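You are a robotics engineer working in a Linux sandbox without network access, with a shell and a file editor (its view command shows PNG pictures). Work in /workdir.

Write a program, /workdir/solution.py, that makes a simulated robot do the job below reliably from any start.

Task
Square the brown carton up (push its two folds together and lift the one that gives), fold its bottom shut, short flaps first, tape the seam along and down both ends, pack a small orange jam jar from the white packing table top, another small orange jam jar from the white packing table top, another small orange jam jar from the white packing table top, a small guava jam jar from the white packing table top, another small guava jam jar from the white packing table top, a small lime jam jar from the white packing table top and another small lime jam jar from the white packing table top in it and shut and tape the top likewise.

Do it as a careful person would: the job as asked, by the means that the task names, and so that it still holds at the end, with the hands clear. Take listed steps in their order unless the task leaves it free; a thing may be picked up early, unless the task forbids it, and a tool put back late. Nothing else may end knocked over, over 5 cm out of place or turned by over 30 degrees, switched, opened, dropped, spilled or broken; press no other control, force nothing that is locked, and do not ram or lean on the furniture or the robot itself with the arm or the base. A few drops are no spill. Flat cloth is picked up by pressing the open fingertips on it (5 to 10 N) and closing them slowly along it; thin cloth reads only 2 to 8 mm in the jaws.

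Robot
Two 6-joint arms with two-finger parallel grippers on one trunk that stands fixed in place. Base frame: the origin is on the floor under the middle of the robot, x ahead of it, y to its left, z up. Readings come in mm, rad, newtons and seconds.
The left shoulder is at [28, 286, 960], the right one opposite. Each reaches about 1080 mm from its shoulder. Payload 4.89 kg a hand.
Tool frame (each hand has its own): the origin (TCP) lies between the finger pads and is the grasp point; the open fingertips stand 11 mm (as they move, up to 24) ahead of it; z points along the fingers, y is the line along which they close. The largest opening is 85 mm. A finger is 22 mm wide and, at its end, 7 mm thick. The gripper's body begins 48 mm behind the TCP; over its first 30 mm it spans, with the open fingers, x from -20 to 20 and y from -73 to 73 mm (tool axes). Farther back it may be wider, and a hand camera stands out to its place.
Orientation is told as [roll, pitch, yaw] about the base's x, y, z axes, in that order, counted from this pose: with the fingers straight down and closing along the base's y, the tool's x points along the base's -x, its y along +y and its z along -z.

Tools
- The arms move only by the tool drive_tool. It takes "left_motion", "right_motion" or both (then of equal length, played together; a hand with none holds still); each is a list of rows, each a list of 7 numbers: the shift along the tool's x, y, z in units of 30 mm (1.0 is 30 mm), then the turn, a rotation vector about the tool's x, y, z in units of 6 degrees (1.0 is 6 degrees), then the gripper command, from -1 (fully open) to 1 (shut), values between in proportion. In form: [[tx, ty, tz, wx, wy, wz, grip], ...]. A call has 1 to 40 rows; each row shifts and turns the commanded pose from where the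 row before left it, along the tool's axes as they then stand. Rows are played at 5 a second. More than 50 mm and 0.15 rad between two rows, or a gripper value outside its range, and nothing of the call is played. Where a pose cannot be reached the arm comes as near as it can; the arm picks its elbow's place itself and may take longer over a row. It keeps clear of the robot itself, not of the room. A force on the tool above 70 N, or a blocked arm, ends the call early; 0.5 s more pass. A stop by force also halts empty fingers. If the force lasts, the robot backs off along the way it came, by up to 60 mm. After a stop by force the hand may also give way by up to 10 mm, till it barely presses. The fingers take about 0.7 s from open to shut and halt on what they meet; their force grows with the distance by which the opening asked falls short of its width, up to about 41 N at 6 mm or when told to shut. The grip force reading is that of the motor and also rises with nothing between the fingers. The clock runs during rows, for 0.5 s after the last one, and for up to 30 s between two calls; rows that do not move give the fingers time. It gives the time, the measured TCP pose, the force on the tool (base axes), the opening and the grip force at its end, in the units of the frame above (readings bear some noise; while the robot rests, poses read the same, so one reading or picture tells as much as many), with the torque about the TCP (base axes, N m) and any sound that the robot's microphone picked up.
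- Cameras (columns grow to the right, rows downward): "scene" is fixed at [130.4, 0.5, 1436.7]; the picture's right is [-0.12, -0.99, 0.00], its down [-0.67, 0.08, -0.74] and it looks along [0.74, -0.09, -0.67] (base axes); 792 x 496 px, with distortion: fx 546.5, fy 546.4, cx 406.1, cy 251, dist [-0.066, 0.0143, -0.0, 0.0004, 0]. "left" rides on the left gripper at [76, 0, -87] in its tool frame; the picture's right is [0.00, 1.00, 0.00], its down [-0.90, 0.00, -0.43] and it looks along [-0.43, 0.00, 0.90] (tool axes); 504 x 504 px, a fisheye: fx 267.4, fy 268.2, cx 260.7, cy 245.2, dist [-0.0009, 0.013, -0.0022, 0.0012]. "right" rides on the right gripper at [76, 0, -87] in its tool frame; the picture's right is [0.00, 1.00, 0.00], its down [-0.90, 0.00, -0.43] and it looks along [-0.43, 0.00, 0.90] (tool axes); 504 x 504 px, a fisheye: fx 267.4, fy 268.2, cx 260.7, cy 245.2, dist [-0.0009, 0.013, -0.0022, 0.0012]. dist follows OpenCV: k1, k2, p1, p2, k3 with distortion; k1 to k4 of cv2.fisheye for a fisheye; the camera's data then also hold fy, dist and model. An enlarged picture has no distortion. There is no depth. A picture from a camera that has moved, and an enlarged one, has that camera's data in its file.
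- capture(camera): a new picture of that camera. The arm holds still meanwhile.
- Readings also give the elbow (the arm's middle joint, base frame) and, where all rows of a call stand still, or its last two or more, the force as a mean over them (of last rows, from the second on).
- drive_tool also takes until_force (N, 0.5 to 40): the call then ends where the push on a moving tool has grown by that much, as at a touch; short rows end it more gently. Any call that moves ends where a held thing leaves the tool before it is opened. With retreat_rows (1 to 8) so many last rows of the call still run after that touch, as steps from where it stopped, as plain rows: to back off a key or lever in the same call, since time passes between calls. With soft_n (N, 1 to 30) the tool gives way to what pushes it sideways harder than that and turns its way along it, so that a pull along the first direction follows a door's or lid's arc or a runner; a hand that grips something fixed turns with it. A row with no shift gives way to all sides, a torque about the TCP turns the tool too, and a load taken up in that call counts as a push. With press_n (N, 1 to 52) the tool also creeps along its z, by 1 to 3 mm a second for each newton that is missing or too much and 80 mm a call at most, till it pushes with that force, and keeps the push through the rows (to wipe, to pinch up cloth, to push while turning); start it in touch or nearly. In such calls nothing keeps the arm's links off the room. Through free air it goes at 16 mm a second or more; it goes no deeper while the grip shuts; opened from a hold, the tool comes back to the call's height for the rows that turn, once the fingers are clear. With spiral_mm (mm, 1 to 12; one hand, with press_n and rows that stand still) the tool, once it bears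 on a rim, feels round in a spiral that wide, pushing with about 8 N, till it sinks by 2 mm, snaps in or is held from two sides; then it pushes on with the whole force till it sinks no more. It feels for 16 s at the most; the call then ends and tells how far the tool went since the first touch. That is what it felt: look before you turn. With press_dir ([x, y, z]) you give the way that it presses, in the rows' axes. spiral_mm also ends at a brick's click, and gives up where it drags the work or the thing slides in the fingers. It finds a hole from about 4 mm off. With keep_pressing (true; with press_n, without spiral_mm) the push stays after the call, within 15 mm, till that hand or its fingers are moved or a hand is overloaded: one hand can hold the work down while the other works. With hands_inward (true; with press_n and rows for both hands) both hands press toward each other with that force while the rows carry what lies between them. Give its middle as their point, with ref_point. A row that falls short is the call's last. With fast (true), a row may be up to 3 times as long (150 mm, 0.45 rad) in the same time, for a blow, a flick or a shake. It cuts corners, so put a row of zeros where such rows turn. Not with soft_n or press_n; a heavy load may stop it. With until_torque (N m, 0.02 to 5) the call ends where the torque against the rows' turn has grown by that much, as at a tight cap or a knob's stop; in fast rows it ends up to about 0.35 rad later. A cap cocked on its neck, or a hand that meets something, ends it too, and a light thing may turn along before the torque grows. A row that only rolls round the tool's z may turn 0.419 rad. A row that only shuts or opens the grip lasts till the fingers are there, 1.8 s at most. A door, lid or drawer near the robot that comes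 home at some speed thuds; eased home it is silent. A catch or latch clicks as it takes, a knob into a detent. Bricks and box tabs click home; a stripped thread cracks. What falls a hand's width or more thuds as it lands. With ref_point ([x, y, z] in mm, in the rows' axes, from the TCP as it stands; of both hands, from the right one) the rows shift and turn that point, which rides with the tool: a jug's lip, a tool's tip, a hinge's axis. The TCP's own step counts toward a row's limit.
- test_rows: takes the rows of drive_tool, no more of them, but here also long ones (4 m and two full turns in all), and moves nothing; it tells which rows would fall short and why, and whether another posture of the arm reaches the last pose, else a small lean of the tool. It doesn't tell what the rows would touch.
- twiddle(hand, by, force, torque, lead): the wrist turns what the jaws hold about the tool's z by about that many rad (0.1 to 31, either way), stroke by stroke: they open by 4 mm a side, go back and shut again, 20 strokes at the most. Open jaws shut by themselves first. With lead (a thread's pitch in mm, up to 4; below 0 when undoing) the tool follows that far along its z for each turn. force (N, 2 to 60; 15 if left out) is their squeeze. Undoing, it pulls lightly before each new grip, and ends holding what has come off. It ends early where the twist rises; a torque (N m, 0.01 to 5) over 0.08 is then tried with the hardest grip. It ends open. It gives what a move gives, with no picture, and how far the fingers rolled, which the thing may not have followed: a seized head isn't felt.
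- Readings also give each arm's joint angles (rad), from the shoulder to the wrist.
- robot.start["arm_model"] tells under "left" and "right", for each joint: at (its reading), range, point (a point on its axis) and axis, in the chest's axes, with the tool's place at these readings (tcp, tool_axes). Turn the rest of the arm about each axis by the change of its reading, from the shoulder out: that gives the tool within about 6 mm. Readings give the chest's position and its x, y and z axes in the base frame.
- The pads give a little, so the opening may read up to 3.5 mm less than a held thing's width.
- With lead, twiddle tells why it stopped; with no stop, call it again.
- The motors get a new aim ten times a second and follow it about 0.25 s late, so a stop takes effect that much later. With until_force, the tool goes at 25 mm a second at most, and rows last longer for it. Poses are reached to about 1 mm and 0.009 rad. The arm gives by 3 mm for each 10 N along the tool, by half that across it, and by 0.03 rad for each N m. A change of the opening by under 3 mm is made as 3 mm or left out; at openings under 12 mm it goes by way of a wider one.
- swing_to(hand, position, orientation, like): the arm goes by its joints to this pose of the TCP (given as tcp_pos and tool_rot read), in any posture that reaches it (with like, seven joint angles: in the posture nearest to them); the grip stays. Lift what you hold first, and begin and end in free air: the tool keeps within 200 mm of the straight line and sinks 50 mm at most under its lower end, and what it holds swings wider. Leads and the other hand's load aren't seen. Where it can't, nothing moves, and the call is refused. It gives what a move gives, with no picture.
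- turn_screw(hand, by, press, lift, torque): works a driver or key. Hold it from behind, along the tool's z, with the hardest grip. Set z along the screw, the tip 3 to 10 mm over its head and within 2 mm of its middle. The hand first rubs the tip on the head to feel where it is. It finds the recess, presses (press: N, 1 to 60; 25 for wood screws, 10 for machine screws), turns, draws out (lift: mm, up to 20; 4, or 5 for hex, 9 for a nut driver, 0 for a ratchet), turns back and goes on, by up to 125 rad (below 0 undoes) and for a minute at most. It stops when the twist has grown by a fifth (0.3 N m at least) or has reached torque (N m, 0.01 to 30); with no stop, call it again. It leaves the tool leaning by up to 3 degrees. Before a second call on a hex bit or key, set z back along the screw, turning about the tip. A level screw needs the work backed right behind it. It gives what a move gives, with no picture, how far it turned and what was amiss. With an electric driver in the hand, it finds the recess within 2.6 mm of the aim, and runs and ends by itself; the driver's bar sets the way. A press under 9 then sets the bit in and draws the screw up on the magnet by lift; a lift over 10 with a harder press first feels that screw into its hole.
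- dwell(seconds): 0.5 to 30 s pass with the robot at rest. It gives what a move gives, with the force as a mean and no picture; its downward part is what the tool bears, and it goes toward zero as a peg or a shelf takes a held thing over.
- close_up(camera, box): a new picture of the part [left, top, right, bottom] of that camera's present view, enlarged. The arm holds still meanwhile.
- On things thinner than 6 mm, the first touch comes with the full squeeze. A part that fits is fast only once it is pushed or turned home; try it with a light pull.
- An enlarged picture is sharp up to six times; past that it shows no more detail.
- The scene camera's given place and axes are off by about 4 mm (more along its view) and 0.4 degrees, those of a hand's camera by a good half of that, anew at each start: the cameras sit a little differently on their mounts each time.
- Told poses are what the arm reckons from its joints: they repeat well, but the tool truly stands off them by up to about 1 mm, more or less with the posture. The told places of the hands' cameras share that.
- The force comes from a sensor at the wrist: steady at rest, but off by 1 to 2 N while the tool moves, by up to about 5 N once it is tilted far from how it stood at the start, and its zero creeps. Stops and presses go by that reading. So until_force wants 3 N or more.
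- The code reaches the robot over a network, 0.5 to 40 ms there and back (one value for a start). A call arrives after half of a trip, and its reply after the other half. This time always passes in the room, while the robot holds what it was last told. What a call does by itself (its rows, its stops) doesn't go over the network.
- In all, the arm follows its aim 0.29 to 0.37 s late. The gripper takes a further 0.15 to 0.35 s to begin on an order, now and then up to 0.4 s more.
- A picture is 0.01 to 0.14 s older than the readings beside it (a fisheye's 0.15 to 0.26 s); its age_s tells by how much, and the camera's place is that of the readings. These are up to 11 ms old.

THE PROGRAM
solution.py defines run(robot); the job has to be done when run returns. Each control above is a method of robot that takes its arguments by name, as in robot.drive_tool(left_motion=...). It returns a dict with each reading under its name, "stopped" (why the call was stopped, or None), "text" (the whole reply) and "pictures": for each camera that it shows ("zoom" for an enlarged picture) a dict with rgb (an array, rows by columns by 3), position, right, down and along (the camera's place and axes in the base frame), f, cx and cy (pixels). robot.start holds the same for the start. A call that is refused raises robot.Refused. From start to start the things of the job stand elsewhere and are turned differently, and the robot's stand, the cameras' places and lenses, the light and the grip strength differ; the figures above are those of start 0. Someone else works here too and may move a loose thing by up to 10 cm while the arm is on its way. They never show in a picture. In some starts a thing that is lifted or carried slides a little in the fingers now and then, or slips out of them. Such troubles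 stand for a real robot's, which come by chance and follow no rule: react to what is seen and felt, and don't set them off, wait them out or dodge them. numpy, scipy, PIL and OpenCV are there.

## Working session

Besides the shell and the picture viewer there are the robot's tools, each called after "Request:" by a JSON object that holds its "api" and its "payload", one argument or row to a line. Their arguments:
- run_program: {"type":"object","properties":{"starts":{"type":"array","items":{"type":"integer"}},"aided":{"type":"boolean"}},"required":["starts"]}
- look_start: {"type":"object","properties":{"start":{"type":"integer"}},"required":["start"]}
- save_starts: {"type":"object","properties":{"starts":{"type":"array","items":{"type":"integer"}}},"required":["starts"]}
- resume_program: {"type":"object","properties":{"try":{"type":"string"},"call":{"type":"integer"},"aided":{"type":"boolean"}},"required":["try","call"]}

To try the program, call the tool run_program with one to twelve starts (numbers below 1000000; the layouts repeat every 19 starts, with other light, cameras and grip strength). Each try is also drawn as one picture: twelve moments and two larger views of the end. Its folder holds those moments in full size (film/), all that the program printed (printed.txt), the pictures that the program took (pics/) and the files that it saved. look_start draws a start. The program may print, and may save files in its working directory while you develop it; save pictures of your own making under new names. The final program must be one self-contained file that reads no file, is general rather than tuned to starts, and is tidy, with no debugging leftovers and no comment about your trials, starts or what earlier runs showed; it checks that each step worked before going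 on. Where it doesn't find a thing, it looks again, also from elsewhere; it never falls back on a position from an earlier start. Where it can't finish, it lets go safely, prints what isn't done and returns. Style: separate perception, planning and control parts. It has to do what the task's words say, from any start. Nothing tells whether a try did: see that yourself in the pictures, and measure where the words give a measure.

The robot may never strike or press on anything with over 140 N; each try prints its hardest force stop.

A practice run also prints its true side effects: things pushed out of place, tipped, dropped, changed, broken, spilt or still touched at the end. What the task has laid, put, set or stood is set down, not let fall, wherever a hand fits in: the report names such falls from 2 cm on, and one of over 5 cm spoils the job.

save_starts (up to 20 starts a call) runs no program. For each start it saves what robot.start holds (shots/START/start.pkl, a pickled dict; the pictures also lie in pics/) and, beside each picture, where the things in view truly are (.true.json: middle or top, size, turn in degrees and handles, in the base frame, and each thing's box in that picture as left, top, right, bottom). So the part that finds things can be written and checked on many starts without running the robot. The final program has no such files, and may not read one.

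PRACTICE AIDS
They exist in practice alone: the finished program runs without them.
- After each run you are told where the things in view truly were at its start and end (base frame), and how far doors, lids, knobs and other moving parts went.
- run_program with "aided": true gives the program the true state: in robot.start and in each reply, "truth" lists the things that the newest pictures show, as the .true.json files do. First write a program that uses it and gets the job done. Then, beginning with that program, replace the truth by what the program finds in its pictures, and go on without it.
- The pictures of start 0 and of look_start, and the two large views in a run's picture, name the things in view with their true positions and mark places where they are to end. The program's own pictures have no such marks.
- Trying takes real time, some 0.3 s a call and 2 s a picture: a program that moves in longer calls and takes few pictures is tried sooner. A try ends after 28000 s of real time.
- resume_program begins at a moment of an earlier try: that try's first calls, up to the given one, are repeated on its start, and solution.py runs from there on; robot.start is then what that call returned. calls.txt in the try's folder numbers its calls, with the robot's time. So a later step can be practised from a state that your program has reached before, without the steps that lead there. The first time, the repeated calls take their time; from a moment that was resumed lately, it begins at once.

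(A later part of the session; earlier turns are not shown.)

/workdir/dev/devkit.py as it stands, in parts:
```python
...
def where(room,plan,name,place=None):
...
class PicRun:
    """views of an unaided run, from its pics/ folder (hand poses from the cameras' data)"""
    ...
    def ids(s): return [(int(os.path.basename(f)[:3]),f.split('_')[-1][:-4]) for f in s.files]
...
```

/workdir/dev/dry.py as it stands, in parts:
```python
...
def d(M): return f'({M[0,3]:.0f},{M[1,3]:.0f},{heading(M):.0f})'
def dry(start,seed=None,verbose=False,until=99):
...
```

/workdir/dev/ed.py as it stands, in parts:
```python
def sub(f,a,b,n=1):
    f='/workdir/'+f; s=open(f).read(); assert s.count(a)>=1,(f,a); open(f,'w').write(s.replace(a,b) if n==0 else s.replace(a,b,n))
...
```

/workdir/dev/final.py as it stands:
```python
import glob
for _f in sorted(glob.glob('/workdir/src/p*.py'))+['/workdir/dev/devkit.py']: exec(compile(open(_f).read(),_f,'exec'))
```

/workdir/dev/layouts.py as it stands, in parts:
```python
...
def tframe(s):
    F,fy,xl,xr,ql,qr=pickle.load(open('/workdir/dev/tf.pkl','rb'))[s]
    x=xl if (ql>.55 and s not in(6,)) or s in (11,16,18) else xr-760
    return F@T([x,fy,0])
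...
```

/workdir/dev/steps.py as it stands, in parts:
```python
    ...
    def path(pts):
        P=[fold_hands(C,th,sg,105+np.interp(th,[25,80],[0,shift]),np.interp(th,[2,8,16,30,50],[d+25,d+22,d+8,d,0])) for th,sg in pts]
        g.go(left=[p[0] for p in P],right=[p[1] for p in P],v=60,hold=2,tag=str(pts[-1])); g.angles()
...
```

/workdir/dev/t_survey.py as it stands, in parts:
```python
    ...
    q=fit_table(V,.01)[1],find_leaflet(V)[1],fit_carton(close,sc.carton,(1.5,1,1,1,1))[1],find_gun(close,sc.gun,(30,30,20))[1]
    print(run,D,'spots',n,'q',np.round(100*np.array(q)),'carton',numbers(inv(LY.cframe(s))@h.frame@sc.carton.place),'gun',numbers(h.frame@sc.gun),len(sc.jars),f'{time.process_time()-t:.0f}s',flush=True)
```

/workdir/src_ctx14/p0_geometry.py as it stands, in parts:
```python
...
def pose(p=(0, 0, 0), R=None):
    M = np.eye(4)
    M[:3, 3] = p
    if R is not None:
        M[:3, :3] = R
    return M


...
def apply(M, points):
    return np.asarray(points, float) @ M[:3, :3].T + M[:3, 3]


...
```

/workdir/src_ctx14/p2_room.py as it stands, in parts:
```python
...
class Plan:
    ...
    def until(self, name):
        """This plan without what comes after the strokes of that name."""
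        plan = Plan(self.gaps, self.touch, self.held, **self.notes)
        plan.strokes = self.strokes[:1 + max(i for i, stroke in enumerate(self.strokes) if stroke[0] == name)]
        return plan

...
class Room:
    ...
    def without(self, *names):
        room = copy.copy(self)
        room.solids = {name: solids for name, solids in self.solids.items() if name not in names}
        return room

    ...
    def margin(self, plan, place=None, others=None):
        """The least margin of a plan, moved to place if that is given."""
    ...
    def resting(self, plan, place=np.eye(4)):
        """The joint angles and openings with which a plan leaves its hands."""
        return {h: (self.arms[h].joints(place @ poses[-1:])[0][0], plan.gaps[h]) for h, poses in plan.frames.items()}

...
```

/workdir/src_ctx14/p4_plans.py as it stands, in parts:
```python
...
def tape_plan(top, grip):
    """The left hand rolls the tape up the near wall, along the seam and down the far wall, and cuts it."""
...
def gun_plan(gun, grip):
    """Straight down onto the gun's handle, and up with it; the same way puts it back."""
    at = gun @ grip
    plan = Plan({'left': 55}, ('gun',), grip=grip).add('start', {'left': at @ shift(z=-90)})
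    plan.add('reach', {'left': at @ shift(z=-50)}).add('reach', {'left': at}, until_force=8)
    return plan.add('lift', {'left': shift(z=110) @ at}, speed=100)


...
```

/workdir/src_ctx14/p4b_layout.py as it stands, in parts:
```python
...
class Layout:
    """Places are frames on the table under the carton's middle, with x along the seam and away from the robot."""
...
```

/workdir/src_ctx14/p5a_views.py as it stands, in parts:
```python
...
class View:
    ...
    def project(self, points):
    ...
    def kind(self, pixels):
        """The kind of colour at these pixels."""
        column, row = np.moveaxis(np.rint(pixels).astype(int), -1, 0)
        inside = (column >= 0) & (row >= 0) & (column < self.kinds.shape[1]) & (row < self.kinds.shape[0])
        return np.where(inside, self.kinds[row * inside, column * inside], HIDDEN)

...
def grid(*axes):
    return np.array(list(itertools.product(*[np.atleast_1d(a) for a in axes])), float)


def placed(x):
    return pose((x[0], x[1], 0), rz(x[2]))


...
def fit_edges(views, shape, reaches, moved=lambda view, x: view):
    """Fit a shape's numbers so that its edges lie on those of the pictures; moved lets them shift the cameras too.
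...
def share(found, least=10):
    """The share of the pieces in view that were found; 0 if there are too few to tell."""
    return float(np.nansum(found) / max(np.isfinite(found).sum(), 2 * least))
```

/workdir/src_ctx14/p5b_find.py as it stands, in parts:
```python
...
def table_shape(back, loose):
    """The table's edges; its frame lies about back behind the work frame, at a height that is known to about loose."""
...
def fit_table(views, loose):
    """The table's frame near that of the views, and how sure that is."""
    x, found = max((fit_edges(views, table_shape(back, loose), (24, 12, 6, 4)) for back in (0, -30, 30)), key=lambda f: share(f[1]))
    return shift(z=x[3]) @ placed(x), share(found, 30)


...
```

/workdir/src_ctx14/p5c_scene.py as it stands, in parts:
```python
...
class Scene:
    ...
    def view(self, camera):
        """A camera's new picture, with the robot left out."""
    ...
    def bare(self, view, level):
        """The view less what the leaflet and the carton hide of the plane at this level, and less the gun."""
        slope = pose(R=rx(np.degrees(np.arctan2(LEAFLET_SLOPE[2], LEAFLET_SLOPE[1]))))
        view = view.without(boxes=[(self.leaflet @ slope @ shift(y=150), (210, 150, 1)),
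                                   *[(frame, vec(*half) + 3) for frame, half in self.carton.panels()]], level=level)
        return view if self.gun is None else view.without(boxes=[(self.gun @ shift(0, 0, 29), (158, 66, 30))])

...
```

View /workdir/view/m.png

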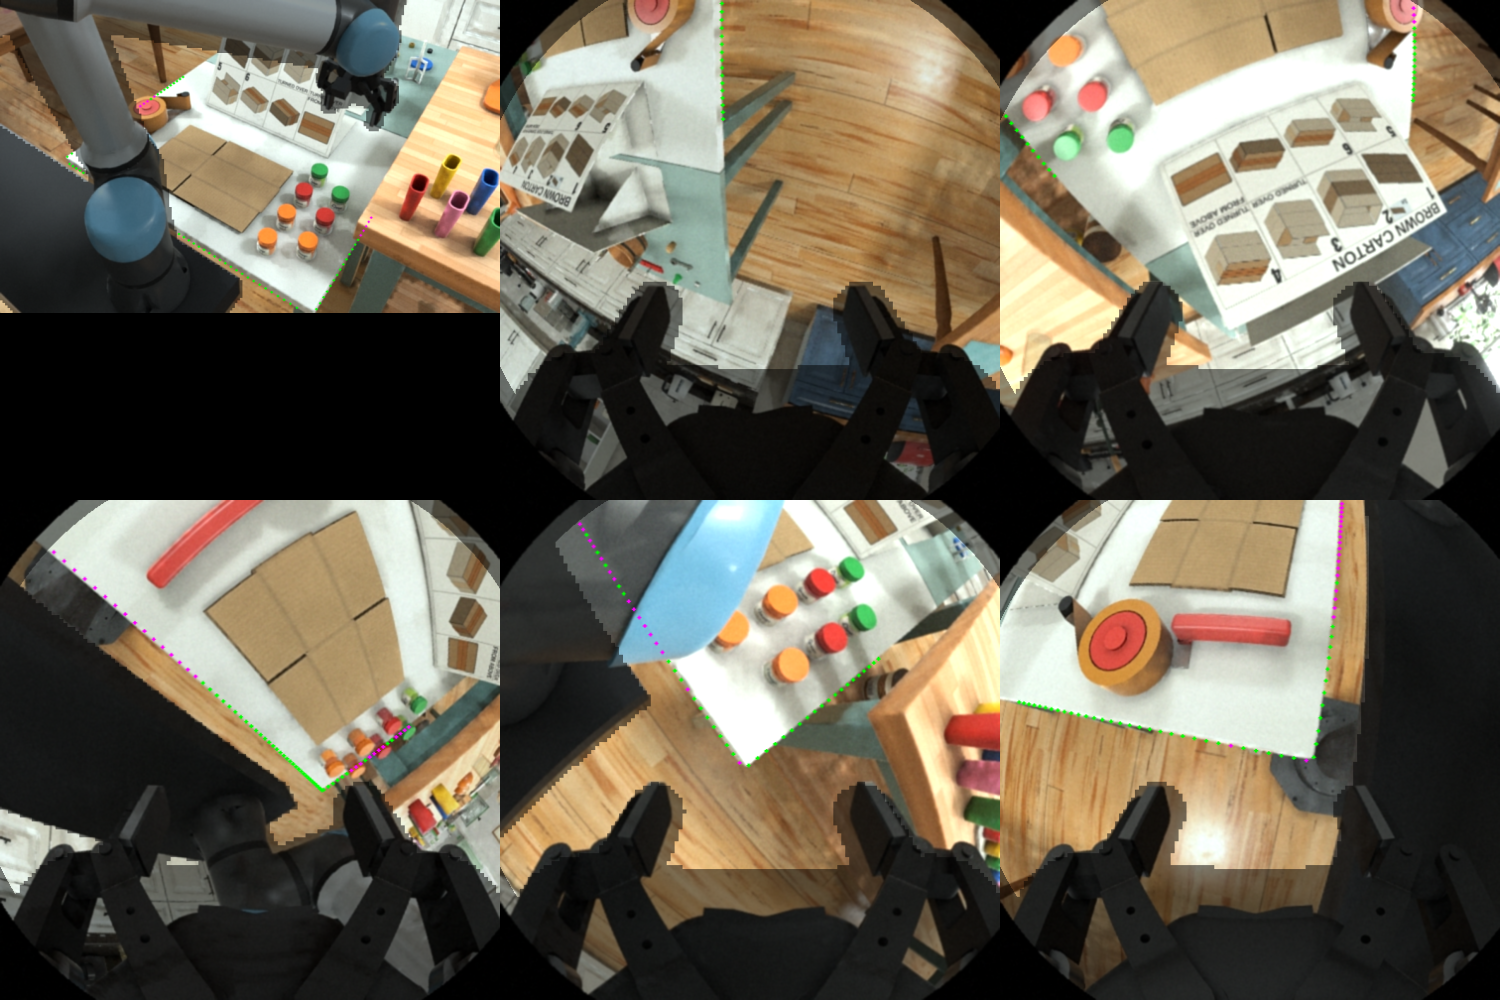

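```bash
cd /workdir && export OMP_NUM_THREADS=1 OPENBLAS_NUM_THREADS=1 && python - <<'E'
import sys; sys.path.insert(0,'dev')
from ed import *
sub('src/p5b_find.py','''    x, found = max((fit_edges(views, table_shape(back, loose), (24, 12, 6, 4)) for back in (0, -30, 30)), key=lambda f: share(f[1]))
''','''    fits = [fit_edges(views, table_shape(back, loose), (24, 12, 6, 4)) for back in (0, -30, 30, 60)]
    x, found = max(fits, key=lambda f: np.nansum(f[1]))
''')
E
sed -i "s/'carton',numbers(inv(LY.cframe(s))/'table',numbers(inv(LY.tframe(s))@h.frame),'leaf',numbers(sc.leaflet),'carton',numbers(inv(LY.cframe(s))/; s/,'gun',numbers(h.frame@sc.gun)//; s/'spots',n,//" dev/t_survey.py
cd runs; A=$(ls -d 057_* | tr '\n' ' '); B=$(ls -d 053_* | tr '\n' ' '); cd ..
(timeout 560 python dev/t_survey.py $A > /tmp/a.txt 2>&1 &  timeout 560 python dev/t_survey.py $B > /tmp/b.txt 2>&1; wait); cat /tmp/a.txt /tmp/b.txt | cut -c1-220
```

```text
057_start57 [['jars'], ['jars'], [], [], []] q [ 83. 134.  91.  86.] table [-2.2  7.6 -0. ] leaf [505.5 360.2  -1.6] carton [-0.2  0.   0.4] 8 31s
057_start58 [['jars'], ['jars'], [], [], []] q [ 87. 134.  92.  76.] table [-10.6  -0.2  -0. ] leaf [485.3 356.9  -0.9] carton [ 0.7 -0.5  0.4] 7 35s
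057_start61 [['jars'], ['jars'], ['table'], [], []] q [ 82. 142.  85.  84.] table [-3.1 -0.4 -0. ] leaf [483.9 359.5   1.5] carton [-0.9  0.8  0.2] 7 36s
057_start62 [['jars'], ['jars'], [], [], []] q [ 94. 136.  90.  85.] table [-8.5 -0.6 -0.2] leaf [455.  375.2   4.3] carton [-0.9 -0.3  0.2] 7 34s
057_start64 [['jars'], ['jars'], ['jars'], ['jars'], []] q [ 89. 153.  90.  79.] table [-1.9 -2.4 -0.1] leaf [442.7 383.1  -1.4] carton [-3.4  0.1  0.4] 7 34s
057_start65 [[], [], ['jars'], ['jars'], ['leaflet', 'jars']] q [58.  7. 92. 92.] table [  5.  168.3  -0.2] leaf [460.9 393.5   1.1] carton [ 1.2  1.6 -0. ] 4 44s
057_start68 [['jars'], ['jars'], [], [], []] q [ 82. 147.  89.  80.] table [17.7  7.1 -0.2] leaf [448.  350.8   2.5] carton [ 0.2  0.5 -0.7] 7 46s
057_start70 [['jars'], ['gun', 'jars'], ['gun', 'jars'], ['table', 'gun', 'jars'], ['leaflet', 'jars']] q [56. 49. 94. 84.] table [  1.6 153.2  -0.2] leaf [492.2 262.1   7.6] carton [ 1.7 -0.7 -0.2] 4 39s
057_start73 [['jars'], [], [], [], []] q [ 85. 132.  88.  85.] table [13.7 -4.  -0. ] leaf [431.5 351.4   1.5] carton [ 1.6 -1.2  0.1] 7 27s
057_start75 [[], [], [], [], []] q [ 81. 141.  88.  82.] table [-1.7 -0.8  0. ] leaf [421.  372.7   2.9] carton [-0.1 -1.  -0.1] 7 39s
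053_start21 [['jars'], [], [], [], []] q [ 82. 127.  87.  89.] table [ 2.2  3.5 -0.2] leaf [399.7 351.8  -0.2] carton [-0.4 -0.7 -0.5] 7 40s
053_start22 [['jars'], [], [], [], []] q [ 92. 133.  89.  85.] table [-9.9 -1.  -0. ] leaf [438.5 376.6   2.9] carton [-1.7 -0.6  0.1] 7 42s
053_start25 [['jars'], [], ['gun'], [], []] q [ 88. 158.  90.  79.] table [ 3.9 -7.2 -0.4] leaf [338.2 391.9   0.3] carton [0.2 0.6 0.2] 7 58s
053_start28 [['jars'], [], [], [], []] q [ 80. 136.  91.  86.] table [12.5  6.5 -0.3] leaf [375.9 388.   -0. ] carton [-0.  -0.  -0.4] 7 51s
053_start29 [[], [], [], [], []] q [ 93. 151.  85.  79.] table [10.3 -4.7 -0.1] leaf [409.4 347.6   0.8] carton [-0.3 -1.1  0.3] 7 28s
053_start31 [['jars'], ['jars'], ['jars'], ['jars'], ['jars']] q [ 86. 138.  85.  84.] table [-2.8 -5.6  0. ] leaf [461.7 371.7   6.5] carton [-1.3 -0.8 -0.3] 6 32s
053_start33 [['jars'], [], ['jars'], ['table'], []] q [ 91. 139.  90.  80.] table [-21.6  10.4  -0.2] leaf [419.2 377.6   1.1] carton [-0.8  0.3 -0.4] 7 49s
053_start34 [['jars'], [], ['gun'], ['gun'], []] q [ 85. 139.  86.  79.] table [ 7.2 -1.8 -0.2] leaf [429.8 349.3   0.6] carton [-1.7  0.1  0.3] 7 36s
053_start36 [['jars'], [], [], [], []] q [ 91. 151.  90.  88.] table [ 9.6  4.1 -0.1] leaf [418.8 371.8   2.5] carton [ 1.9 -0.2 -0.3] 7 32s
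```

```bash
cd /workdir && export OMP_NUM_THREADS=1 OPENBLAS_NUM_THREADS=1 && cat > dev/t_front2.py <<'E'
import sys,time; sys.path.insert(0,'/workdir/dev')
from final import *
P=builtins.print
for run in sys.argv[1:]:
    R=PicRun(run); T=LY.tframe(R.start%19); ids=R.ids(); ids=[i for i in ids if i[0]<3][-3:]+[i for i in ids if i[0]>=3 and i[1]!='scene']
    for n in (5,9):
        V=[R.view(k,T,c) for k,c in ids[:n]]; out=[]
        for back in (-90,-60,-30,0,30,60,90,150):
            x,f=fit_edges(V,table_shape(back,20),(24,12,6,4))
            beyond=apply(placed(x),grid(range(20,741,15),-25,0)); w=sum((v.kind(v.project(beyond))==WHITE).sum() for v in V)
            out.append(f'{x[1]:.0f}:{np.nansum(f):.0f}-{w}/{share(f):.2f}')
        P(run,n,*out,flush=True)
E
(python dev/t_front2.py 057_start65 057_start70 057_start73 057_start75 057_start57 > /tmp/a.txt 2>&1 &  python dev/t_front2.py 053_start21 053_start33 053_start31 057_start61 057_start68 > /tmp/b.txt 2>&1; wait); cat /tmp/a.txt /tmp/b.txt | cut -c1-220
```

```text
057_start65 5 -90:67-0/0.74 -57:77-0/0.72 -46:82-0/0.71 16:146-0/0.73 16:147-0/0.73 80:127-81/0.52 90:146-74/0.57 161:155-41/0.50
057_start65 9 -90:95-0/0.66 -60:109-0/0.65 -38:130-0/0.69 20:202-0/0.68 20:204-0/0.69 65:196-78/0.56 95:223-69/0.57 166:277-55/0.56
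057_start70 5 -85:69-0/0.78 -66:76-0/0.80 -29:66-0/0.57 12:105-5/0.57 12:105-5/0.57 75:147-85/0.63 75:148-85/0.64 154:149-36/0.49
057_start70 9 -95:122-0/0.74 -68:148-0/0.80 -35:170-0/0.69 8:315-2/0.82 11:241-4/0.62 74:230-183/0.52 78:250-183/0.55 156:284-73/0.52
057_start73 5 -69:89-0/0.63 -66:88-0/0.62 -2:167-1/0.78 -2:166-1/0.77 -2:164-1/0.76 73:109-86/0.46 87:125-74/0.52 161:150-35/0.53
057_start73 9 -102:131-0/0.55 -72:212-0/0.64 -2:294-1/0.70 -2:296-1/0.70 -2:297-1/0.70 58:157-199/0.35 87:200-134/0.42 161:227-66/0.42
057_start75 5 -82:85-0/0.54 -82:84-0/0.54 -14:170-2/0.61 0:181-0/0.60 0:182-0/0.61 57:151-114/0.43 85:159-82/0.44 157:158-58/0.42
057_start75 9 -86:149-0/0.64 -77:151-0/0.62 -24:301-0/0.64 0:338-2/0.67 1:337-2/0.66 57:235-184/0.41 90:251-120/0.43 157:268-85/0.43
057_start57 5 -87:241-0/0.72 -63:237-0/0.70 -20:181-0/0.53 6:285-0/0.82 25:250-76/0.72 56:161-202/0.45 91:177-123/0.49 145:171-75/0.47
057_start57 9 -88:337-0/0.63 -64:354-0/0.62 -18:356-0/0.60 7:407-2/0.68 15:286-57/0.49 56:216-349/0.35 88:244-215/0.40 146:220-132/0.35
053_start21 5 -83:189-0/0.61 -52:180-0/0.57 -10:184-1/0.56 5:198-20/0.60 23:190-61/0.58 31:158-71/0.48 86:140-62/0.43 166:143-47/0.45
053_start21 9 -85:274-1/0.54 -65:295-5/0.56 -29:352-5/0.59 5:350-12/0.55 5:351-12/0.56 51:228-160/0.35 90:288-111/0.45 169:263-105/0.41
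053_start33 5 -90:197-3/0.66 -55:181-1/0.58 6:252-1/0.76 11:252-15/0.76 16:237-27/0.71 53:173-154/0.50 67:155-85/0.45 138:160-56/0.47
053_start33 9 -87:238-3/0.51 -58:254-2/0.50 -14:294-2/0.54 11:324-20/0.57 11:348-21/0.61 55:257-292/0.42 74:205-134/0.33 143:237-111/0.38
053_start31 5 -93:183-6/0.58 -64:212-3/0.65 -7:301-3/0.84 -5:228-9/0.63 12:158-32/0.44 47:153-108/0.42 88:175-52/0.48 151:134-64/0.38
053_start31 9 -92:292-5/0.60 -65:338-5/0.65 -6:490-3/0.83 -6:493-2/0.83 19:243-99/0.40 49:292-177/0.46 88:303-97/0.47 156:277-121/0.43
057_start61 5 -89:193-0/0.56 -45:200-0/0.56 0:241-2/0.66 16:218-2/0.60 18:186-12/0.51 72:157-85/0.43 93:141-66/0.39 164:137-66/0.41
057_start61 9 -88:275-0/0.51 -45:327-0/0.56 3:380-2/0.63 7:226-8/0.37 19:270-34/0.44 71:232-143/0.38 95:242-114/0.39 166:239-113/0.40
057_start68 5 -90:149-0/0.55 -54:167-6/0.57 -25:181-14/0.59 7:251-23/0.78 13:195-21/0.61 70:151-54/0.44 75:166-56/0.48 164:158-59/0.45
057_start68 9 -87:224-0/0.50 -51:256-7/0.52 -18:247-15/0.48 7:330-23/0.60 13:330-19/0.61 65:206-113/0.36 78:228-108/0.39 173:212-103/0.36
```

```bash
cd /workdir && export OMP_NUM_THREADS=1 OPENBLAS_NUM_THREADS=1 && python - <<'E'
import sys; sys.path.insert(0,'dev')
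from ed import *
sub('src/p5b_find.py','''    """The table's frame near that of the views, and how sure that is."""
    fits = [fit_edges(views, table_shape(back, loose), (24, 12, 6, 4)) for back in (0, -30, 30, 60)]
    x, found = max(fits, key=lambda f: np.nansum(f[1]))
''','''    """The table's frame near that of the views, and how sure that is: most edge shows, with no white before its front."""
    def merit(fit):
        before = apply(placed(fit[0]), grid(range(20, 741, 15), -25, 0))
        return np.nansum(fit[1]) - sum((view.kind(view.project(before)) == WHITE).sum() for view in views)

    x, found = max((fit_edges(views, table_shape(back, loose), (24, 12, 6, 4)) for back in (0, -30, 30, 60)), key=merit)
''')
E
(timeout 560 python dev/t_survey.py 057_start65 057_start70 057_start73 057_start75 057_start61 > /tmp/a.txt 2>&1 &  timeout 560 python dev/t_survey.py 053_start21 053_start33 053_start31 057_start57 057_start68 > /tmp/b.txt 2>&1; wait); cat /tmp/a.txt /tmp/b.txt | cut -c1-220
```

```text
057_start65 [[], [], ['jars'], ['jars'], ['jars']] q [ 78. 126.  93.  94.] table [ 5.6 15.7 -0.1] leaf [376.  384.2  -0. ] carton [ 1.2  1.9 -0. ] 5 35s
057_start70 [['jars'], [], ['gun'], [], []] q [ 85. 125.  94.  87.] table [ 0.9  8.3 -0.2] leaf [380.1 393.1   0.6] carton [ 1.6 -0.7 -0.1] 7 33s
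057_start73 [['jars'], [], [], [], []] q [ 85. 132.  88.  85.] table [13.7 -4.  -0. ] leaf [431.5 351.4   1.5] carton [ 1.6 -1.2  0.1] 7 27s
057_start75 [[], [], [], [], []] q [ 81. 141.  88.  82.] table [-1.7 -0.8  0. ] leaf [421.  372.7   2.9] carton [-0.1 -1.  -0.1] 7 39s
057_start61 [['jars'], ['jars'], ['table'], [], []] q [ 82. 142.  85.  84.] table [-3.1 -0.4 -0. ] leaf [483.9 359.5   1.5] carton [-0.9  0.8  0.2] 7 30s
053_start21 [['jars'], [], [], [], []] q [ 82. 128.  87.  89.] table [ 2.2  3.5 -0.2] leaf [399.  351.   -0.4] carton [-0.4 -0.7 -0.5] 7 31s
053_start33 [['jars'], [], ['jars'], ['table'], []] q [ 91. 138.  90.  81.] table [-21.6  10.4  -0.2] leaf [419.8 376.6   0.8] carton [-0.8  0.3 -0.4] 7 45s
053_start31 [['jars'], ['jars'], ['jars'], ['jars'], ['jars']] q [ 86. 138.  85.  84.] table [-2.8 -5.6  0. ] leaf [461.7 371.7   6.5] carton [-1.3 -0.8 -0.3] 6 30s
057_start57 [['jars'], ['jars'], [], [], []] q [ 83. 134.  91.  86.] table [-2.2  7.6 -0. ] leaf [505.5 360.2  -1.6] carton [-0.2  0.   0.4] 8 26s
057_start68 [['jars'], ['jars'], [], [], []] q [ 82. 147.  89.  80.] table [17.7  7.1 -0.2] leaf [448.  350.8   2.5] carton [ 0.2  0.5 -0.7] 7 44s
```

```bash
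cd /workdir && cat dev/t_far.py; grep -nE ' (near|on|top|round|down|cut -[0-9]+|over) |gun in hand|sounded|tape v|grip L' runs/058_start70/log.txt | sed -n 1,48p | cut -c1-170
```

```text
import re,glob,numpy as np,sys
for f in sorted(glob.glob('/workdir/runs/*/log.txt')):
    run=f.split('/')[-2]
    if run[:3]<sys.argv[1]: continue
    L=open(f).read().split('\n'); 
    for i,l in enumerate(L):
        if not re.match(r'\[\d+\] over',l): continue
        def P(l): m=re.search(r'L (\S+) f(\S+) g(\d+)',l); return np.array(eval(m[1])),np.array(eval(m[2])),int(m[3])
        j=max(k for k in range(i) if re.match(r'\[\d+\] lift L',L[k])); start=[l for l in L[:j] if re.match(r'\[\d+\] (reach)? L',l)][-3:]
        a,b=P(start[0])[0],P(start[-1])[0]; tilt=np.degrees(np.arctan2(np.hypot(*(a-b)[:2]),(a-b)[2]))
        dr=[l for l in L[j:i] if 'in hand' in l]; dr=re.findall(r'-?\d+\.\d*',dr[0])[4] if dr else '?'
        al=[l for l in L[:i] if re.match(r'\[\d+\] (join|along)',l)][-2:]; n=(P(al[1])[0]-P(al[0])[0])*(1,1,0); n=n/np.linalg.norm(n); f0=P(l)[1]
        out=[]
        for m in L[i+1:i+9]:
            if re.match(r'\[\d+\] (round|down|cut)',m): p,F,g=P(m); out.append(f"{m.split()[1][0]}{(F-f0)@n:.1f}{'*'*(g>22)}{'R'*m.count('rip')}{'S'*m.count('snap')}")
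        print(run,f'grip {tilt:.0f}+{dr}',*out)
58:[59] grip L 317,88,59 f-1,-2,2 g4 
61:[62] grip L 348,164,212 f-2,1,-0 g40 
97:[98] grip L 119,158,33 f-1,-1,1 g22 R 261,302,180 f-1,-2,11 g53 
102:   gun in hand True [-7.9 -0.2  2. ] [-1.  10.4 -0.5]
103:[104] near L 377,102,310 f-2,1,-4 g22 R 261,302,180 f-0,-2,11 g53 
104:[105] on L 368,119,312 f-0,-1,-5 g22 R 261,302,180 f-0,-1,11 g53 
105:[106] on L 366,122,312 f1,-2,-5 g22 R 261,302,180 f-1,-1,11 g52 heard: rip
107:[108] top L 300,234,348 f-2,1,2 g22 R 261,302,180 f-1,-1,9 g52 
108:[109] top L 300,234,348 f-2,2,3 g22 R 261,302,180 f-1,-2,9 g52 
114:[115] over L 174,451,302 f-2,2,-5 g22 R 344,276,180 f0,-2,14 g51 
115:[116] round L 175,449,301 f-3,6,-5 g23 R 344,276,180 f0,-2,14 g51 
116:[117] down L 174,449,258 f-4,5,-5 g23 R 344,276,180 f0,-2,14 g51 
117:[118] cut -44 L 179,439,266 f-4,7,-4 g23 R 344,276,180 f0,-2,15 g51 heard: snap
120:   sounded False
123:   gun in hand True [-3.3  0.1  1.6] [0.4 8.  0.6]
126:[126] grip L 118,150,28 f-1,-1,2 g55 
132:   tape v35 False 52 56 59 58 58 60 62 60 61 68 64 64 66 65 64 67 73 34 39 43 3 1 4
156:[158] grip L 117,160,34 f-0,-0,2 g22 R 266,305,180 f-1,-2,11 g51 
161:   gun in hand True [-6.2 -0.1  2.5] [-0.6  9.8 -0.2]
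162:[164] near L 380,108,309 f-2,2,-4 g22 R 266,305,180 f-1,-2,11 g51 
163:[165] on L 371,125,312 f-0,-1,-4 g22 R 266,305,180 f-1,-2,11 g51 
164:[166] on L 369,127,313 f1,-2,-4 g22 R 266,306,180 f-1,-1,11 g51 heard: rip
166:[168] top L 302,237,347 f-1,2,1 g22 R 266,305,180 f-1,-2,10 g51 
167:[169] top L 302,237,347 f-1,3,3 g22 R 266,306,180 f-1,-2,10 g51 
173:[175] over L 173,451,302 f-2,3,-6 g22 R 350,281,180 f-1,-3,14 g51 
174:[176] round L 174,450,301 f-4,6,-5 g23 R 350,281,180 f-1,-3,14 g51 
175:[177] round L 174,449,301 f-4,6,-5 g23 R 350,281,180 f-1,-3,14 g51 
176:[178] down L 175,448,257 f-4,6,-4 g23 R 350,281,180 f-1,-3,13 g51 
177:[179] cut -44 L 180,439,265 f-5,7,-5 g23 R 350,281,180 f-0,-3,14 g51 heard: snap
180:   sounded False
183:   gun in hand True [-4.5 -0.2  0.9] [ 0.1 11.   0.3]
186:[187] grip L 117,152,28 f-1,-1,2 g55 
192:   tape v47 False 55 55 57 53 55 57 56 58 62 65 64 65 67 70 65 62 64 42 44 43 8 4 4
216:[219] grip L 116,163,33 f-0,-1,2 g22 R 267,306,180 f-1,-2,12 g51 
221:   gun in hand True [-5.4 -0.1  2.5] [-1.   9.4 -0.4]
222:[225] near L 381,109,307 f-2,2,-4 g22 R 267,306,180 f-0,-2,12 g51 
223:[226] on L 372,125,311 f0,-1,-5 g22 R 267,306,180 f-0,-1,12 g51 
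224:[227] on L 371,127,311 f0,-2,-4 g22 R 267,306,180 f-0,-1,12 g51 heard: rip
226:[229] top L 303,236,347 f-2,2,1 g22 R 267,306,180 f-0,-2,11 g51 
227:[230] top L 303,236,347 f-3,2,4 g22 R 267,306,180 f-0,-2,11 g51 
233:[236] over L 172,451,300 f-2,2,-5 g22 R 350,282,180 f-1,-2,14 g51 
234:[237] round L 174,449,300 f-4,6,-5 g23 R 350,282,180 f-1,-2,14 g51 
235:[238] round L 174,448,300 f-4,6,-5 g23 R 350,282,180 f-1,-2,14 g51 
236:[239] down L 174,448,256 f-4,5,-5 g23 R 350,282,180 f-1,-2,14 g51 
237:[240] cut -44 L 180,438,264 f-5,6,-5 g23 R 350,282,180 f-1,-2,14 g51 heard: snap
240:   sounded False
243:   gun in hand True [-5.1 -0.1  0.2] [ 0.2 10.3  0.5]
246:[248] grip L 116,154,28 f-1,-1,2 g55 
```

```bash
cd /workdir && python dev/t_far.py 050 | cut -c1-120
```

```text
050_start11 grip 20+1.6 r5.9R d5.6R c5.6S
050_start11 grip 35+-3.4 r6.3R d6.3RRS
050_start5 grip 20+11.8 r1.2 r1.4 r4.4 r4.4R r4.4* r4.4* d5.3*RRS
050_start5 grip 20+14.3 r1.0 r3.2 r5.1R d4.1R c5.1S
050_start5 grip 20+16.4 r3.2*R r3.4* r3.2* r3.4*R r4.4* r4.4* d6.3*S
051_start4 grip 36+-2.5 r5.2R d5.1R c6.2S
051_start4 grip 35+-1.3 r7.0R d7.3RRS
051_start7 grip 35+3.5 r4.0R r6.0 d6.0R c6.0S
051_start7 grip 35+1.4 r6.0R d4.0RRS
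052_start0 grip 35+-1.5 r5.1R d5.0R c6.0 c8.0S
052_start0 grip 35+-2.7 r7.1R r6.1 d6.1RRS
052_start1 grip 19+15.5 r7.1*R d5.1*R c7.1*S
052_start1 grip 19+17.4 r4.0R r5.1* d5.1*RRS
052_start13 grip 35+10.6 r5.3R d6.3R c5.8S
052_start13 grip 19+16. r3.6*R r3.6* r3.6* d2.8*RRS
052_start16 grip 36+-2.3 r5.0R d4.4R c5.0S
052_start16 grip 35+-1.6 r5.0R d5.0RRS
052_start18 grip 20+14.8 r3.1* r4.5*R d3.1*R c4.5*S
052_start18 grip 20+9.4 r2.2 r2.8* r3.6*R d2.8*R c2.9*S
052_start8 grip 20+3.7 r5.0R d5.4R c5.0S
052_start8 grip 19+2.3 r5.0R d5.6RRS
054_start35 grip 20+8.8 r4.5R r4.9 d5.4R c6.3*S
054_start35 grip 21+6.8 r5.4R d4.5R c4.5S
054_start41 grip 35+-0.7 r6.0*R d6.0*R c6.0*S
054_start41 grip 35+-1.4 r6.1*R d7.1*R c6.1*S
054_start41 grip 20+19. r6.1*R d9.1*RRRS
055_start51 grip 20+9. r1.2* r3.4* r4.6* r5.8* r6.7* d7.3* c1.6* c1.6*
055_start51 grip 20+2.7 r-1.7 r-0.7 r-1.0 r-1.0 r-1.7 d-3.0 c-3.7 c-2.2
058_start64 grip 20+10.2 r4.0 r4.0*R r5.0* d5.0*R c6.0*S
058_start70 grip 20+10.4 r4.0* d3.6* c5.3*S
058_start70 grip 20+9.8 r3.6* r3.6* d3.6* c5.0*S
058_start70 grip 19+9.4 r4.5* r4.5* d3.6* c5.0*S
058_start70 grip 20+9.2 r2.2* r3.6* r3.6* d3.1* c6.7*S
058_start70 grip 20+9.7 r3.1* r3.1* r4.5* d3.1* c3.6*S
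058_start73 grip 35+-1.2 r5.4R d4.1R c7.3S
```

```bash
cd /workdir && cat dev/dry.py dev/final.py; cat dev/t_map.py | head -40
```

```text
"""kinematic dry run of the job with perfect perception: dry.py [-v] [-nSEED] starts.."""
import sys,time,traceback; sys.path.insert(0,'/workdir/dev')
import final
from final import *
P=builtins.print
FIND=Route.find
class FakeRobot:
    class Refused(Exception): pass
    def __init__(s,start): s.start=pickle.load(open(f'/workdir/shots/{start}/start.pkl','rb'))
class DryHands(Hands):
    def __init__(s,robot):
        s.command=None; Hands.__init__(s,robot); s.gaps=dict.fromkeys(HANDS,85.0); s.t=0; s.worst={}; s.label=''; s.width={'left':4,'right':40}
    def measured(s,h): return s.command[h] if s.command else Hands.measured(s,h)
    def gap(s,h): return s.width[h] if h in s.held else s.opening[h]
    def force(s,h): return np.zeros(3)
    def grip(s,gaps,rows=1): s.opening.update(gaps); s.t+=1.5
    def take(s,h,widths,parts=()): s.opening[h]=0; s.width[h]=np.mean(widths); s.held[h]=parts; s.t+=1.5; return True
    def reaches(s,plan): return True
    def drive(s,poses,**o):
        R=s.room; J={h:R.arms[h].joints(np.array(p))[0] for h,p in poses.items()}
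        others={h:(R.arms[h].joints([s.aim(h)])[0][0],s.gap(h)) for h in HANDS}
        m=R.without(*R.solids).margins(J,{h:s.gap(h) for h in HANDS},s.held,('hand',),others).min()
        s.worst[s.label]=min(m,s.worst.get(s.label,99))
        for h,p in poses.items(): s.command[h]=s.frame@p[-1]
        s.t+=len(p)/5+.6; s.heard+=' rip rip snap'
        return False
    def play(s,plan,*names):
        Hands.play(s,plan,*names); return 'touch' in names
class DryScene(Scene):
    def view(s,*a): return None
    def see_carton(s,views,guesses,loose,least):
        g=guesses[0]
        if s.noise is not None and apart(g.place,s.last)>1: g=g.but(place=g.place@pose((*s.noise.normal(size=2)*2.5,0),rz(s.noise.normal()*1.2)))
        s.last=g.place; s.update(carton=g); return True
    def carton_stayed(s,v): return True
    def see_gun(s,v,guess,*a): s.update(gun=guess); return True
    def see_jars(s,v): return list(s.jars)
    def shows_jar(s,*a): return True
class DryJob(Job):
    def __init__(s,start,seed=None,verbose=False):
        Job.__init__(s,DryHands(FakeRobot(start))); s.scene.__class__=DryScene; s.number=start; s.hands.room=s.room; s.verbose=verbose; s.tight=[]
        s.scene.noise=None if seed is None else np.random.default_rng(seed+start); s.scene.last=np.eye(4); s.retries=[]
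        choose=s.mover.choose
        def logged(plans,what,*a,**k):
            p=choose(plans,what,*a,**k); s.hands.label=what; m=s.room.margin(p,others=s.mover.others()); w=why(s.room,p)
            if float(w.split()[-1])>m+1.5: (h,)=p.gaps; w='other '+pair_why(s.room,p,s.mover.joints(OTHER[h]))
            if verbose: P('   ',what,f'{m:.0f}',w,flush=True)
            if m<3: s.tight.append(f'{what}: {m:.0f} {w}')
            return p
        s.mover.choose=logged
        find=FIND
        def routed(R,seed=0):
            t=time.process_time(); r=find(R,seed); t=time.process_time()-t
            if verbose and (r is None or t>1 or R.at_ends.min()<-25): P('      route',r is not None and len(r),f'{t:.1f}s ends',R.at_ends,[a.sign for a in R.arms],*R.ends.reshape(-1,6),flush=True)
            return r
        Route.find=routed
    def survey(s):
        F,room,gun,flat,jars=truth_room(s.number); s.scene.reframe(F); c=[t for t in LY.things(s.number) if t['name']=='carton leaflet']; c=apply(inv(F),c[0]['centre']) if c else vec(430,450,0)
        s.hands.move({h: shift(z=max(350 - s.hands.aim(h)[2, 3], 0)) @ s.hands.aim(h) for h in HANDS})
        s.scene.update(leaflet=room.leaflet,gun=gun,carton=Carton(flat,None,2),jars=jars)
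        for left, right, roll in (((260, 180), (620, 190), 120), ((150, 200), (500, 200), -240)): s.mover.look({'left': vec(*left, 0), 'right': vec(*right, 30)}, roll)
        s.hands.play(s.mover.begin([p for h in HANDS for p in feel_plans(h,grid((50,120,200,280),range(60,701,40),0)[:,[1,0,2]])], 'feel the table'))
    def report(s,e): s.retries.append(str(e)); P('RETRY',e,[f'{f.name}:{f.lineno}' for f in traceback.extract_tb(e.__traceback__)[1:] if 'src' in f.filename]); raise e
    def press_roller(s,top,stroke,free): s.hands.play(tape_plan(top,s.grip),stroke); return np.eye(4)
    def look(s,targets,**how):
        v=Job.look(s,targets,**how)
        if 'sources' in how: s.ends=getattr(s,'ends',[])+[round(float(unit(apply(s.hands.aim(h),CAMERA_AT)-t)@unit((how['sources'][h]-t)*(1,1,0))),2) for h,t in targets.items()]
        return v
    def measure_gun(s): return True
    def feel_flap(s,*a): pass
    def measure_jar(s): pass
final.shows_tape=lambda *a:True
def d(M): return f'({M[0,3]:.0f},{M[1,3]:.0f},{heading(M):.0f})'
def dry(start,seed=None,verbose=False,until=99):
    J=DryJob(start,seed,verbose); o=f'{start}:'; t=time.process_time(); slow=[]
    try:
        for i,(name,step) in enumerate(J.steps()[:until]):
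            if verbose: P('==',i,name)
            t1=time.process_time(); J.persist(step)
            if time.process_time()-t1>12: slow.append(f'{i}:{time.process_time()-t1:.0f}s')
            if i in (2,4): o+=' '+d(J.scene.carton.place)
        o+=' DONE'
    except Trouble as e: o+=f' FAIL step {i} {e}'
    P(o,f'robot {J.hands.t:.0f}s cpu {time.process_time()-t:.0f}s',*slow,'ends',getattr(J,'ends',None),'| retries',sorted(set(J.retries)),'| tight',sorted(set(J.tight)),'| moves',{k:round(v) for k,v in J.hands.worst.items() if v<-3},flush=True)
    return J
if __name__=='__main__':
    A=sys.argv[1:]; opt=lambda k,d=None:([int(a[2:]) for a in A if a[:2]==k] or [d])[0]
    for s in [int(a) for a in A if a[0]!='-']: dry(s,opt('-n'),'-v' in A,opt('-u',99))
import glob
for _f in sorted(glob.glob('/workdir/src/p*.py'))+['/workdir/dev/devkit.py']: exec(compile(open(_f).read(),_f,'exec'))
import sys; sys.path.insert(0,'/workdir/dev')
from final import *
S=0.45; ims=[]
def P(p): return (int(20+p[0]*S),int(250-p[1]*S))
for s in [int(a) for a in sys.argv[1:]]:
    F,room,gun,flat,jars=truth_room(s); room.solids['carton']=Carton(flat,None,2).solids(); L=Layout(room)
    goal,m=L.squaring_place(flat)
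    im=np.full((300,375,3),255,np.uint8)
    def poly(M,lo,hi,c): cv2.polylines(im,[np.array([P(apply(M,(x,y,0))) for x,y in ((lo[0],lo[1]),(hi[0],lo[1]),(hi[0],hi[1]),(lo[0],hi[1]))])],True,c,1,cv2.LINE_AA)
    poly(np.eye(4),(0,0),(760,600),(0,0,0)); poly(flat,(-105,-114),(245,114),(150,100,0))
    if goal is not None: poly(goal,(-105,-114),(245,114),(0,150,255))
    for lo,hi in (((-155,-30),(-15,-5)),((-16,-42),(90,64)),((90,-64),(155,-10))): poly(gun,lo,hi,(255,0,0))
    poly(room.leaflet,(-216,0),(216,100),(100,100,100))
    for k,p in jars: cv2.circle(im,P(p),int(21.5*S),(0,150,0),1,cv2.LINE_AA)
    cv2.putText(im,f'{s}: {m:.0f}',(5,290),0,.5,(0,0,0),1); ims.append(im)
    print(s,round(m),[tuple(p[:2].round().astype(int).tolist()) for _,p in sorted(jars,key=lambda j:j[1][0])][:3],flush=True)
sheet(ims,4)
```

```bash
cd /workdir && export OMP_NUM_THREADS=1 OPENBLAS_NUM_THREADS=1 && mkdir -p /tmp/gs && cat > dev/t_grip.py <<'E'
import sys; sys.path.insert(0,'/workdir/dev')
from dry import *
G=Layout.gun_grip
def spy(s,top,gun,holder):
    room=s.room; on,aside=(room.resting(holder.until(n)) for n in ('hold','aside')); bare=room.without(*room.solids); out=[]
    for t in (35,28,20):
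        g=pose((-45,-17.8,33),ry(-t)@DOWN@rz(180)); pk=gun_plan(gun,g); tp=tape_plan(top,g); r=room.without('gun'); w=why(r,tp)
        if w.split()[1] in r.solids: w=where(r,tp,w.split()[1])
        out.append(f"{t}: pick {room.margin(pk,others=on):.0f}({why(room,pk)}) j{bare.margin(tp.until('join'),None,on):.0f} a{bare.margin(tp,None,aside):.0f} [{w}]")
    g=G(s,top,gun,holder); P(CUR,d(top),'->',35 if g is GUN_GRIPS[0] else 20,' | '.join(out[::2]),flush=True); return g
Layout.gun_grip=spy
for CUR in map(int,sys.argv[1:]):
    import io,contextlib
    dry(CUR)
E
(timeout 570 python dev/t_grip.py 0 1 2 3 4 5 6 7 8 9 > /tmp/a.txt 2>&1 &  timeout 570 python dev/t_grip.py 10 11 12 13 14 15 16 17 18 > /tmp/b.txt 2>&1; wait); cat /tmp/a.txt /tmp/b.txt | sed "s/'take a jar: -[0-9] r jars -[0-9]',\? \?//g; s/| retries \[\] //; s/| tight \[\] //; s/| moves {}//; s/ends \[[^]]*\]//" | cut -c1-200
```

```text
0 (340,108,85) -> 35 35: pick 7(l table 7) j17 a15 [l q5 36] | 20: pick 5(l table 5) j17 a15 [l q5 16]
0 (340,109,95) -> 35 35: pick 7(l table 7) j10 a15 [l table0 cut -32:40 h2 9] | 20: pick 5(l table 5) j10 a15 [l table0 cut -32:40 h2 9]
0: (340,108,85) (340,109,95) DONE robot 677s cpu 21s  
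1 (310,129,95) -> 35 35: pick 8(l table 8) j10 a65 [l leaflet0 down:36 knuck 22] | 20: pick 7(l table 7) j10 a80 [l leaflet0 down:36 knuck 28]
1 (310,129,95) -> 20 35: pick 8(l table 8) j10 a67 [l leaflet0 down:36 knuck 7] | 20: pick 7(l table 7) j10 a83 [l table0 cut -32:40 h2 9]
1: (310,129,95) (310,129,95) DONE robot 591s cpu 15s  
2 (400,118,105) -> 35 35: pick 7(l table 7) j10 a15 [l leaflet0 down:36 knuck 50] | 20: pick 6(l table 6) j10 a15 [l leaflet0 down:36 knuck 57]
2 (310,118,105) -> 35 35: pick 7(l table 7) j10 a38 [l table0 cut -32:40 h2 9] | 20: pick 6(l table 6) j10 a30 [l table0 cut -32:40 h2 9]
2: (400,118,105) (310,118,105) DONE robot 666s cpu 26s  
3 (400,108,85) -> 35 35: pick 7(l table 7) j20 a15 [l leaflet0 down:36 w2 26] | 20: pick 6(l table 6) j20 a10 [l q5 10]
3 (310,128,95) -> 35 35: pick 7(l table 7) j17 a15 [l table0 cut -32:40 h2 9] | 20: pick 6(l table 6) j17 a7 [l q5 6]
3: (400,108,85) (310,128,95) DONE robot 694s cpu 26s  
4 (340,129,95) -> 35 35: pick 7(l table 7) j11 a39 [l leaflet0 down:36 knuck 26] | 20: pick 6(l table 6) j11 a33 [l leaflet0 down:36 knuck 31]
4 (310,118,105) -> 35 35: pick 7(l table 7) j9 a45 [l table0 cut -32:40 h2 9] | 20: pick 6(l table 6) j9 a53 [l table0 cut -32:40 h2 9]
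4: (340,129,95) (310,118,105) DONE robot 673s cpu 30s 2:13s  | tight ['square the carton: 3 l gun 3'] 
5 (370,118,105) -> 35 35: pick 7(l table 7) j9 a47 [l q5 47] | 20: pick 6(l table 6) j9 a57 [l q5 57]
5 (310,138,105) -> 35 35: pick 7(l table 7) j10 a37 [l table0 cut -32:40 h2 9] | 20: pick 6(l table 6) j10 a28 [l table0 cut -32:40 h2 9]
5: (370,118,105) (310,138,105) DONE robot 651s cpu 32s 4:13s  
6 (370,108,95) -> 35 35: pick 7(l table 7) j9 a48 [l q5 48] | 20: pick 6(l table 6) j9 a59 [l leaflet0 down:36 w1 45]
6 (310,138,105) -> 35 35: pick 7(l table 7) j9 a15 [l table0 cut -32:40 h2 9] | 20: pick 6(l table 6) j9 a15 [l table0 cut -32:40 h2 9]
6: (370,108,95) (310,138,105) DONE robot 695s cpu 25s  
7 (370,109,95) -> 35 35: pick 7(l table 7) j16 a15 [l q5 36] | 20: pick 6(l table 6) j16 a9 [l q5 9]
7 (310,129,95) -> 35 35: pick 7(l table 7) j22 a42 [l table0 cut -32:40 h2 9] | 20: pick 6(l table 6) j22 a-4 [l q5 -4]
7: (370,109,95) (310,129,95) DONE robot 669s cpu 21s  | tight ['square the carton: 1 l gun 1'] 
8 (280,228,110) -> 20 35: pick 7(l table 7) j10 a17 [l leaflet0 down:36 knuck 6] | 20: pick 6(l table 6) j10 a17 [l leaflet0 down:36 knuck 9]
8 (280,236,126) -> 35 35: pick 7(l table 7) j8 a7 [l table0 cut -32:40 h2 9] | 20: pick 6(l table 6) j8 a9 [l table0 cut -32:40 h2 9]
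8: (280,228,110) (280,236,126) DONE robot 636s cpu 38s 4:16s  
9 (400,138,105) -> 35 35: pick 7(l table 7) j10 a47 [l q5 62] | 20: pick 6(l table 6) j10 a69 [l leaflet0 down:36 knuck 71]
9 (340,138,105) -> 35 35: pick 7(l table 7) j9 a46 [l table0 cut -32:40 h2 9] | 20: pick 6(l table 6) j9 a54 [l table0 cut -32:40 h2 9]
9: (400,138,105) (340,138,105) DONE robot 623s cpu 34s 2:18s  | tight ['carry the carton: 3 l self 3'] 
10 (430,118,105) -> 35 35: pick 7(l table 7) j9 a15 [l leaflet0 down:36 knuck 38] | 20: pick 6(l table 6) j9 a15 [l leaflet0 down:36 knuck 44]
10 (340,118,105) -> 20 35: pick 7(l table 7) j11 a36 [l leaflet0 down:36 knuck 6] | 20: pick 6(l table 6) j11 a17 [l table0 cut -32:40 h2 9]
10: (430,118,105) (340,118,105) DONE robot 668s cpu 32s 4:12s  
11 (400,138,105) -> 35 35: pick 7(l table 7) j10 a40 [l leaflet0 down:36 knuck 25] | 20: pick 5(l table 5) j10 a61 [l leaflet0 down:36 knuck 32]
11 (310,138,105) -> 35 35: pick 7(l table 7) j9 a42 [l table0 cut -32:40 h2 9] | 20: pick 5(l table 5) j9 a44 [l table0 cut -32:40 h2 9]
11: (400,138,105) (310,138,105) DONE robot 624s cpu 26s  
12 (340,138,105) -> 35 35: pick 7(l table 7) j9 a15 [l leaflet0 down:36 knuck 32] | 20: pick 6(l table 6) j9 a15 [l leaflet0 down:36 knuck 39]
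12 (280,138,105) -> 35 35: pick 5(l carton 5) j9 a52 [l table0 cut -32:40 h2 9] | 20: pick 2(l carton 2) j9 a68 [l table0 cut -32:40 h2 9]
12: (340,138,105) (280,138,105) DONE robot 665s cpu 27s  
13 (267,233,108) -> 20 35: pick 7(l table 7) j9 a1 [l leaflet0 cut -44:37 knuck 2] | 20: pick 5(l table 5) j9 a4 [l leaflet0 cut -44:37 knuck 8]
13 (268,245,127) -> 20 35: pick 7(l table 7) j2 a-3 [l table0 cut -32:40 h2 9] | 20: pick 5(l table 5) j2 a6 [l table0 cut -32:40 h2 9]
13: (267,233,108) (268,245,127) DONE robot 613s cpu 38s 4:16s  
14 (340,138,105) -> 35 35: pick 7(l table 7) j10 a55 [l leaflet0 down:36 knuck 32] | 20: pick 6(l table 6) j10 a75 [l leaflet0 down:36 knuck 39]
14 (310,118,105) -> 35 35: pick 7(l table 7) j10 a56 [l table0 cut -32:40 h2 9] | 20: pick 6(l table 6) j10 a75 [l table0 cut -32:40 h2 9]
14: (340,138,105) (310,118,105) DONE robot 630s cpu 30s 2:13s  
15 (430,138,105) -> 35 35: pick 7(l table 7) j9 a46 [l leaflet0 down:36 knuck 23] | 20: pick 6(l table 6) j9 a54 [l leaflet0 down:36 knuck 29]
15 (340,143,115) -> 35 35: pick 7(l table 7) j10 a41 [l table0 cut -32:40 h2 9] | 20: pick 6(l table 6) j10 a42 [l table0 cut -32:40 h2 9]
15: (430,138,105) (340,143,115) DONE robot 617s cpu 31s  
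16 (280,266,110) -> 35 35: pick 6(l carton 6) j10 a11 [l leaflet0 down:36 h0 25] | 20: pick 3(l carton 3) j10 a11 [l leaflet0 down:36 h0 25]
16 (280,269,126) -> 35 35: pick 0(l carton 0) j8 a-1 [l table0 cut -32:40 h2 9] | 20: pick -7(l carton -7) j8 a1 [l table0 cut -32:40 h2 9]
16: (280,266,110) (280,269,126) DONE robot 623s cpu 49s 2:17s 4:22s  | tight ['take the gun: 0 l carton 0'] 
17 (400,108,85) -> 35 35: pick 7(l table 7) j17 a15 [l leaflet0 down:36 w3 21] | 20: pick 6(l table 6) j17 a15 [l q5 17]
17 (310,108,95) -> 35 35: pick 7(l table 7) j14 a36 [l table0 cut -32:40 h2 9] | 20: pick 6(l table 6) j14 a17 [l table0 cut -32:40 h2 9]
17: (400,108,85) (310,108,95) DONE robot 684s cpu 24s  
18 (280,220,120) -> 20 35: pick 7(l table 7) j10 a-6 [l leaflet0 down:36 h0 26] | 20: pick 6(l table 6) j10 a-5 [l leaflet0 down:36 f1 26]
18 (280,214,130) -> 20 35: pick 7(l table 7) j4 a-1 [l table0 cut -32:40 h2 9] | 20: pick 6(l table 6) j4 a4 [l table0 cut -32:40 h2 9]
18: (280,220,120) (280,214,130) DONE robot 648s cpu 43s 2:12s 4:19s  
```

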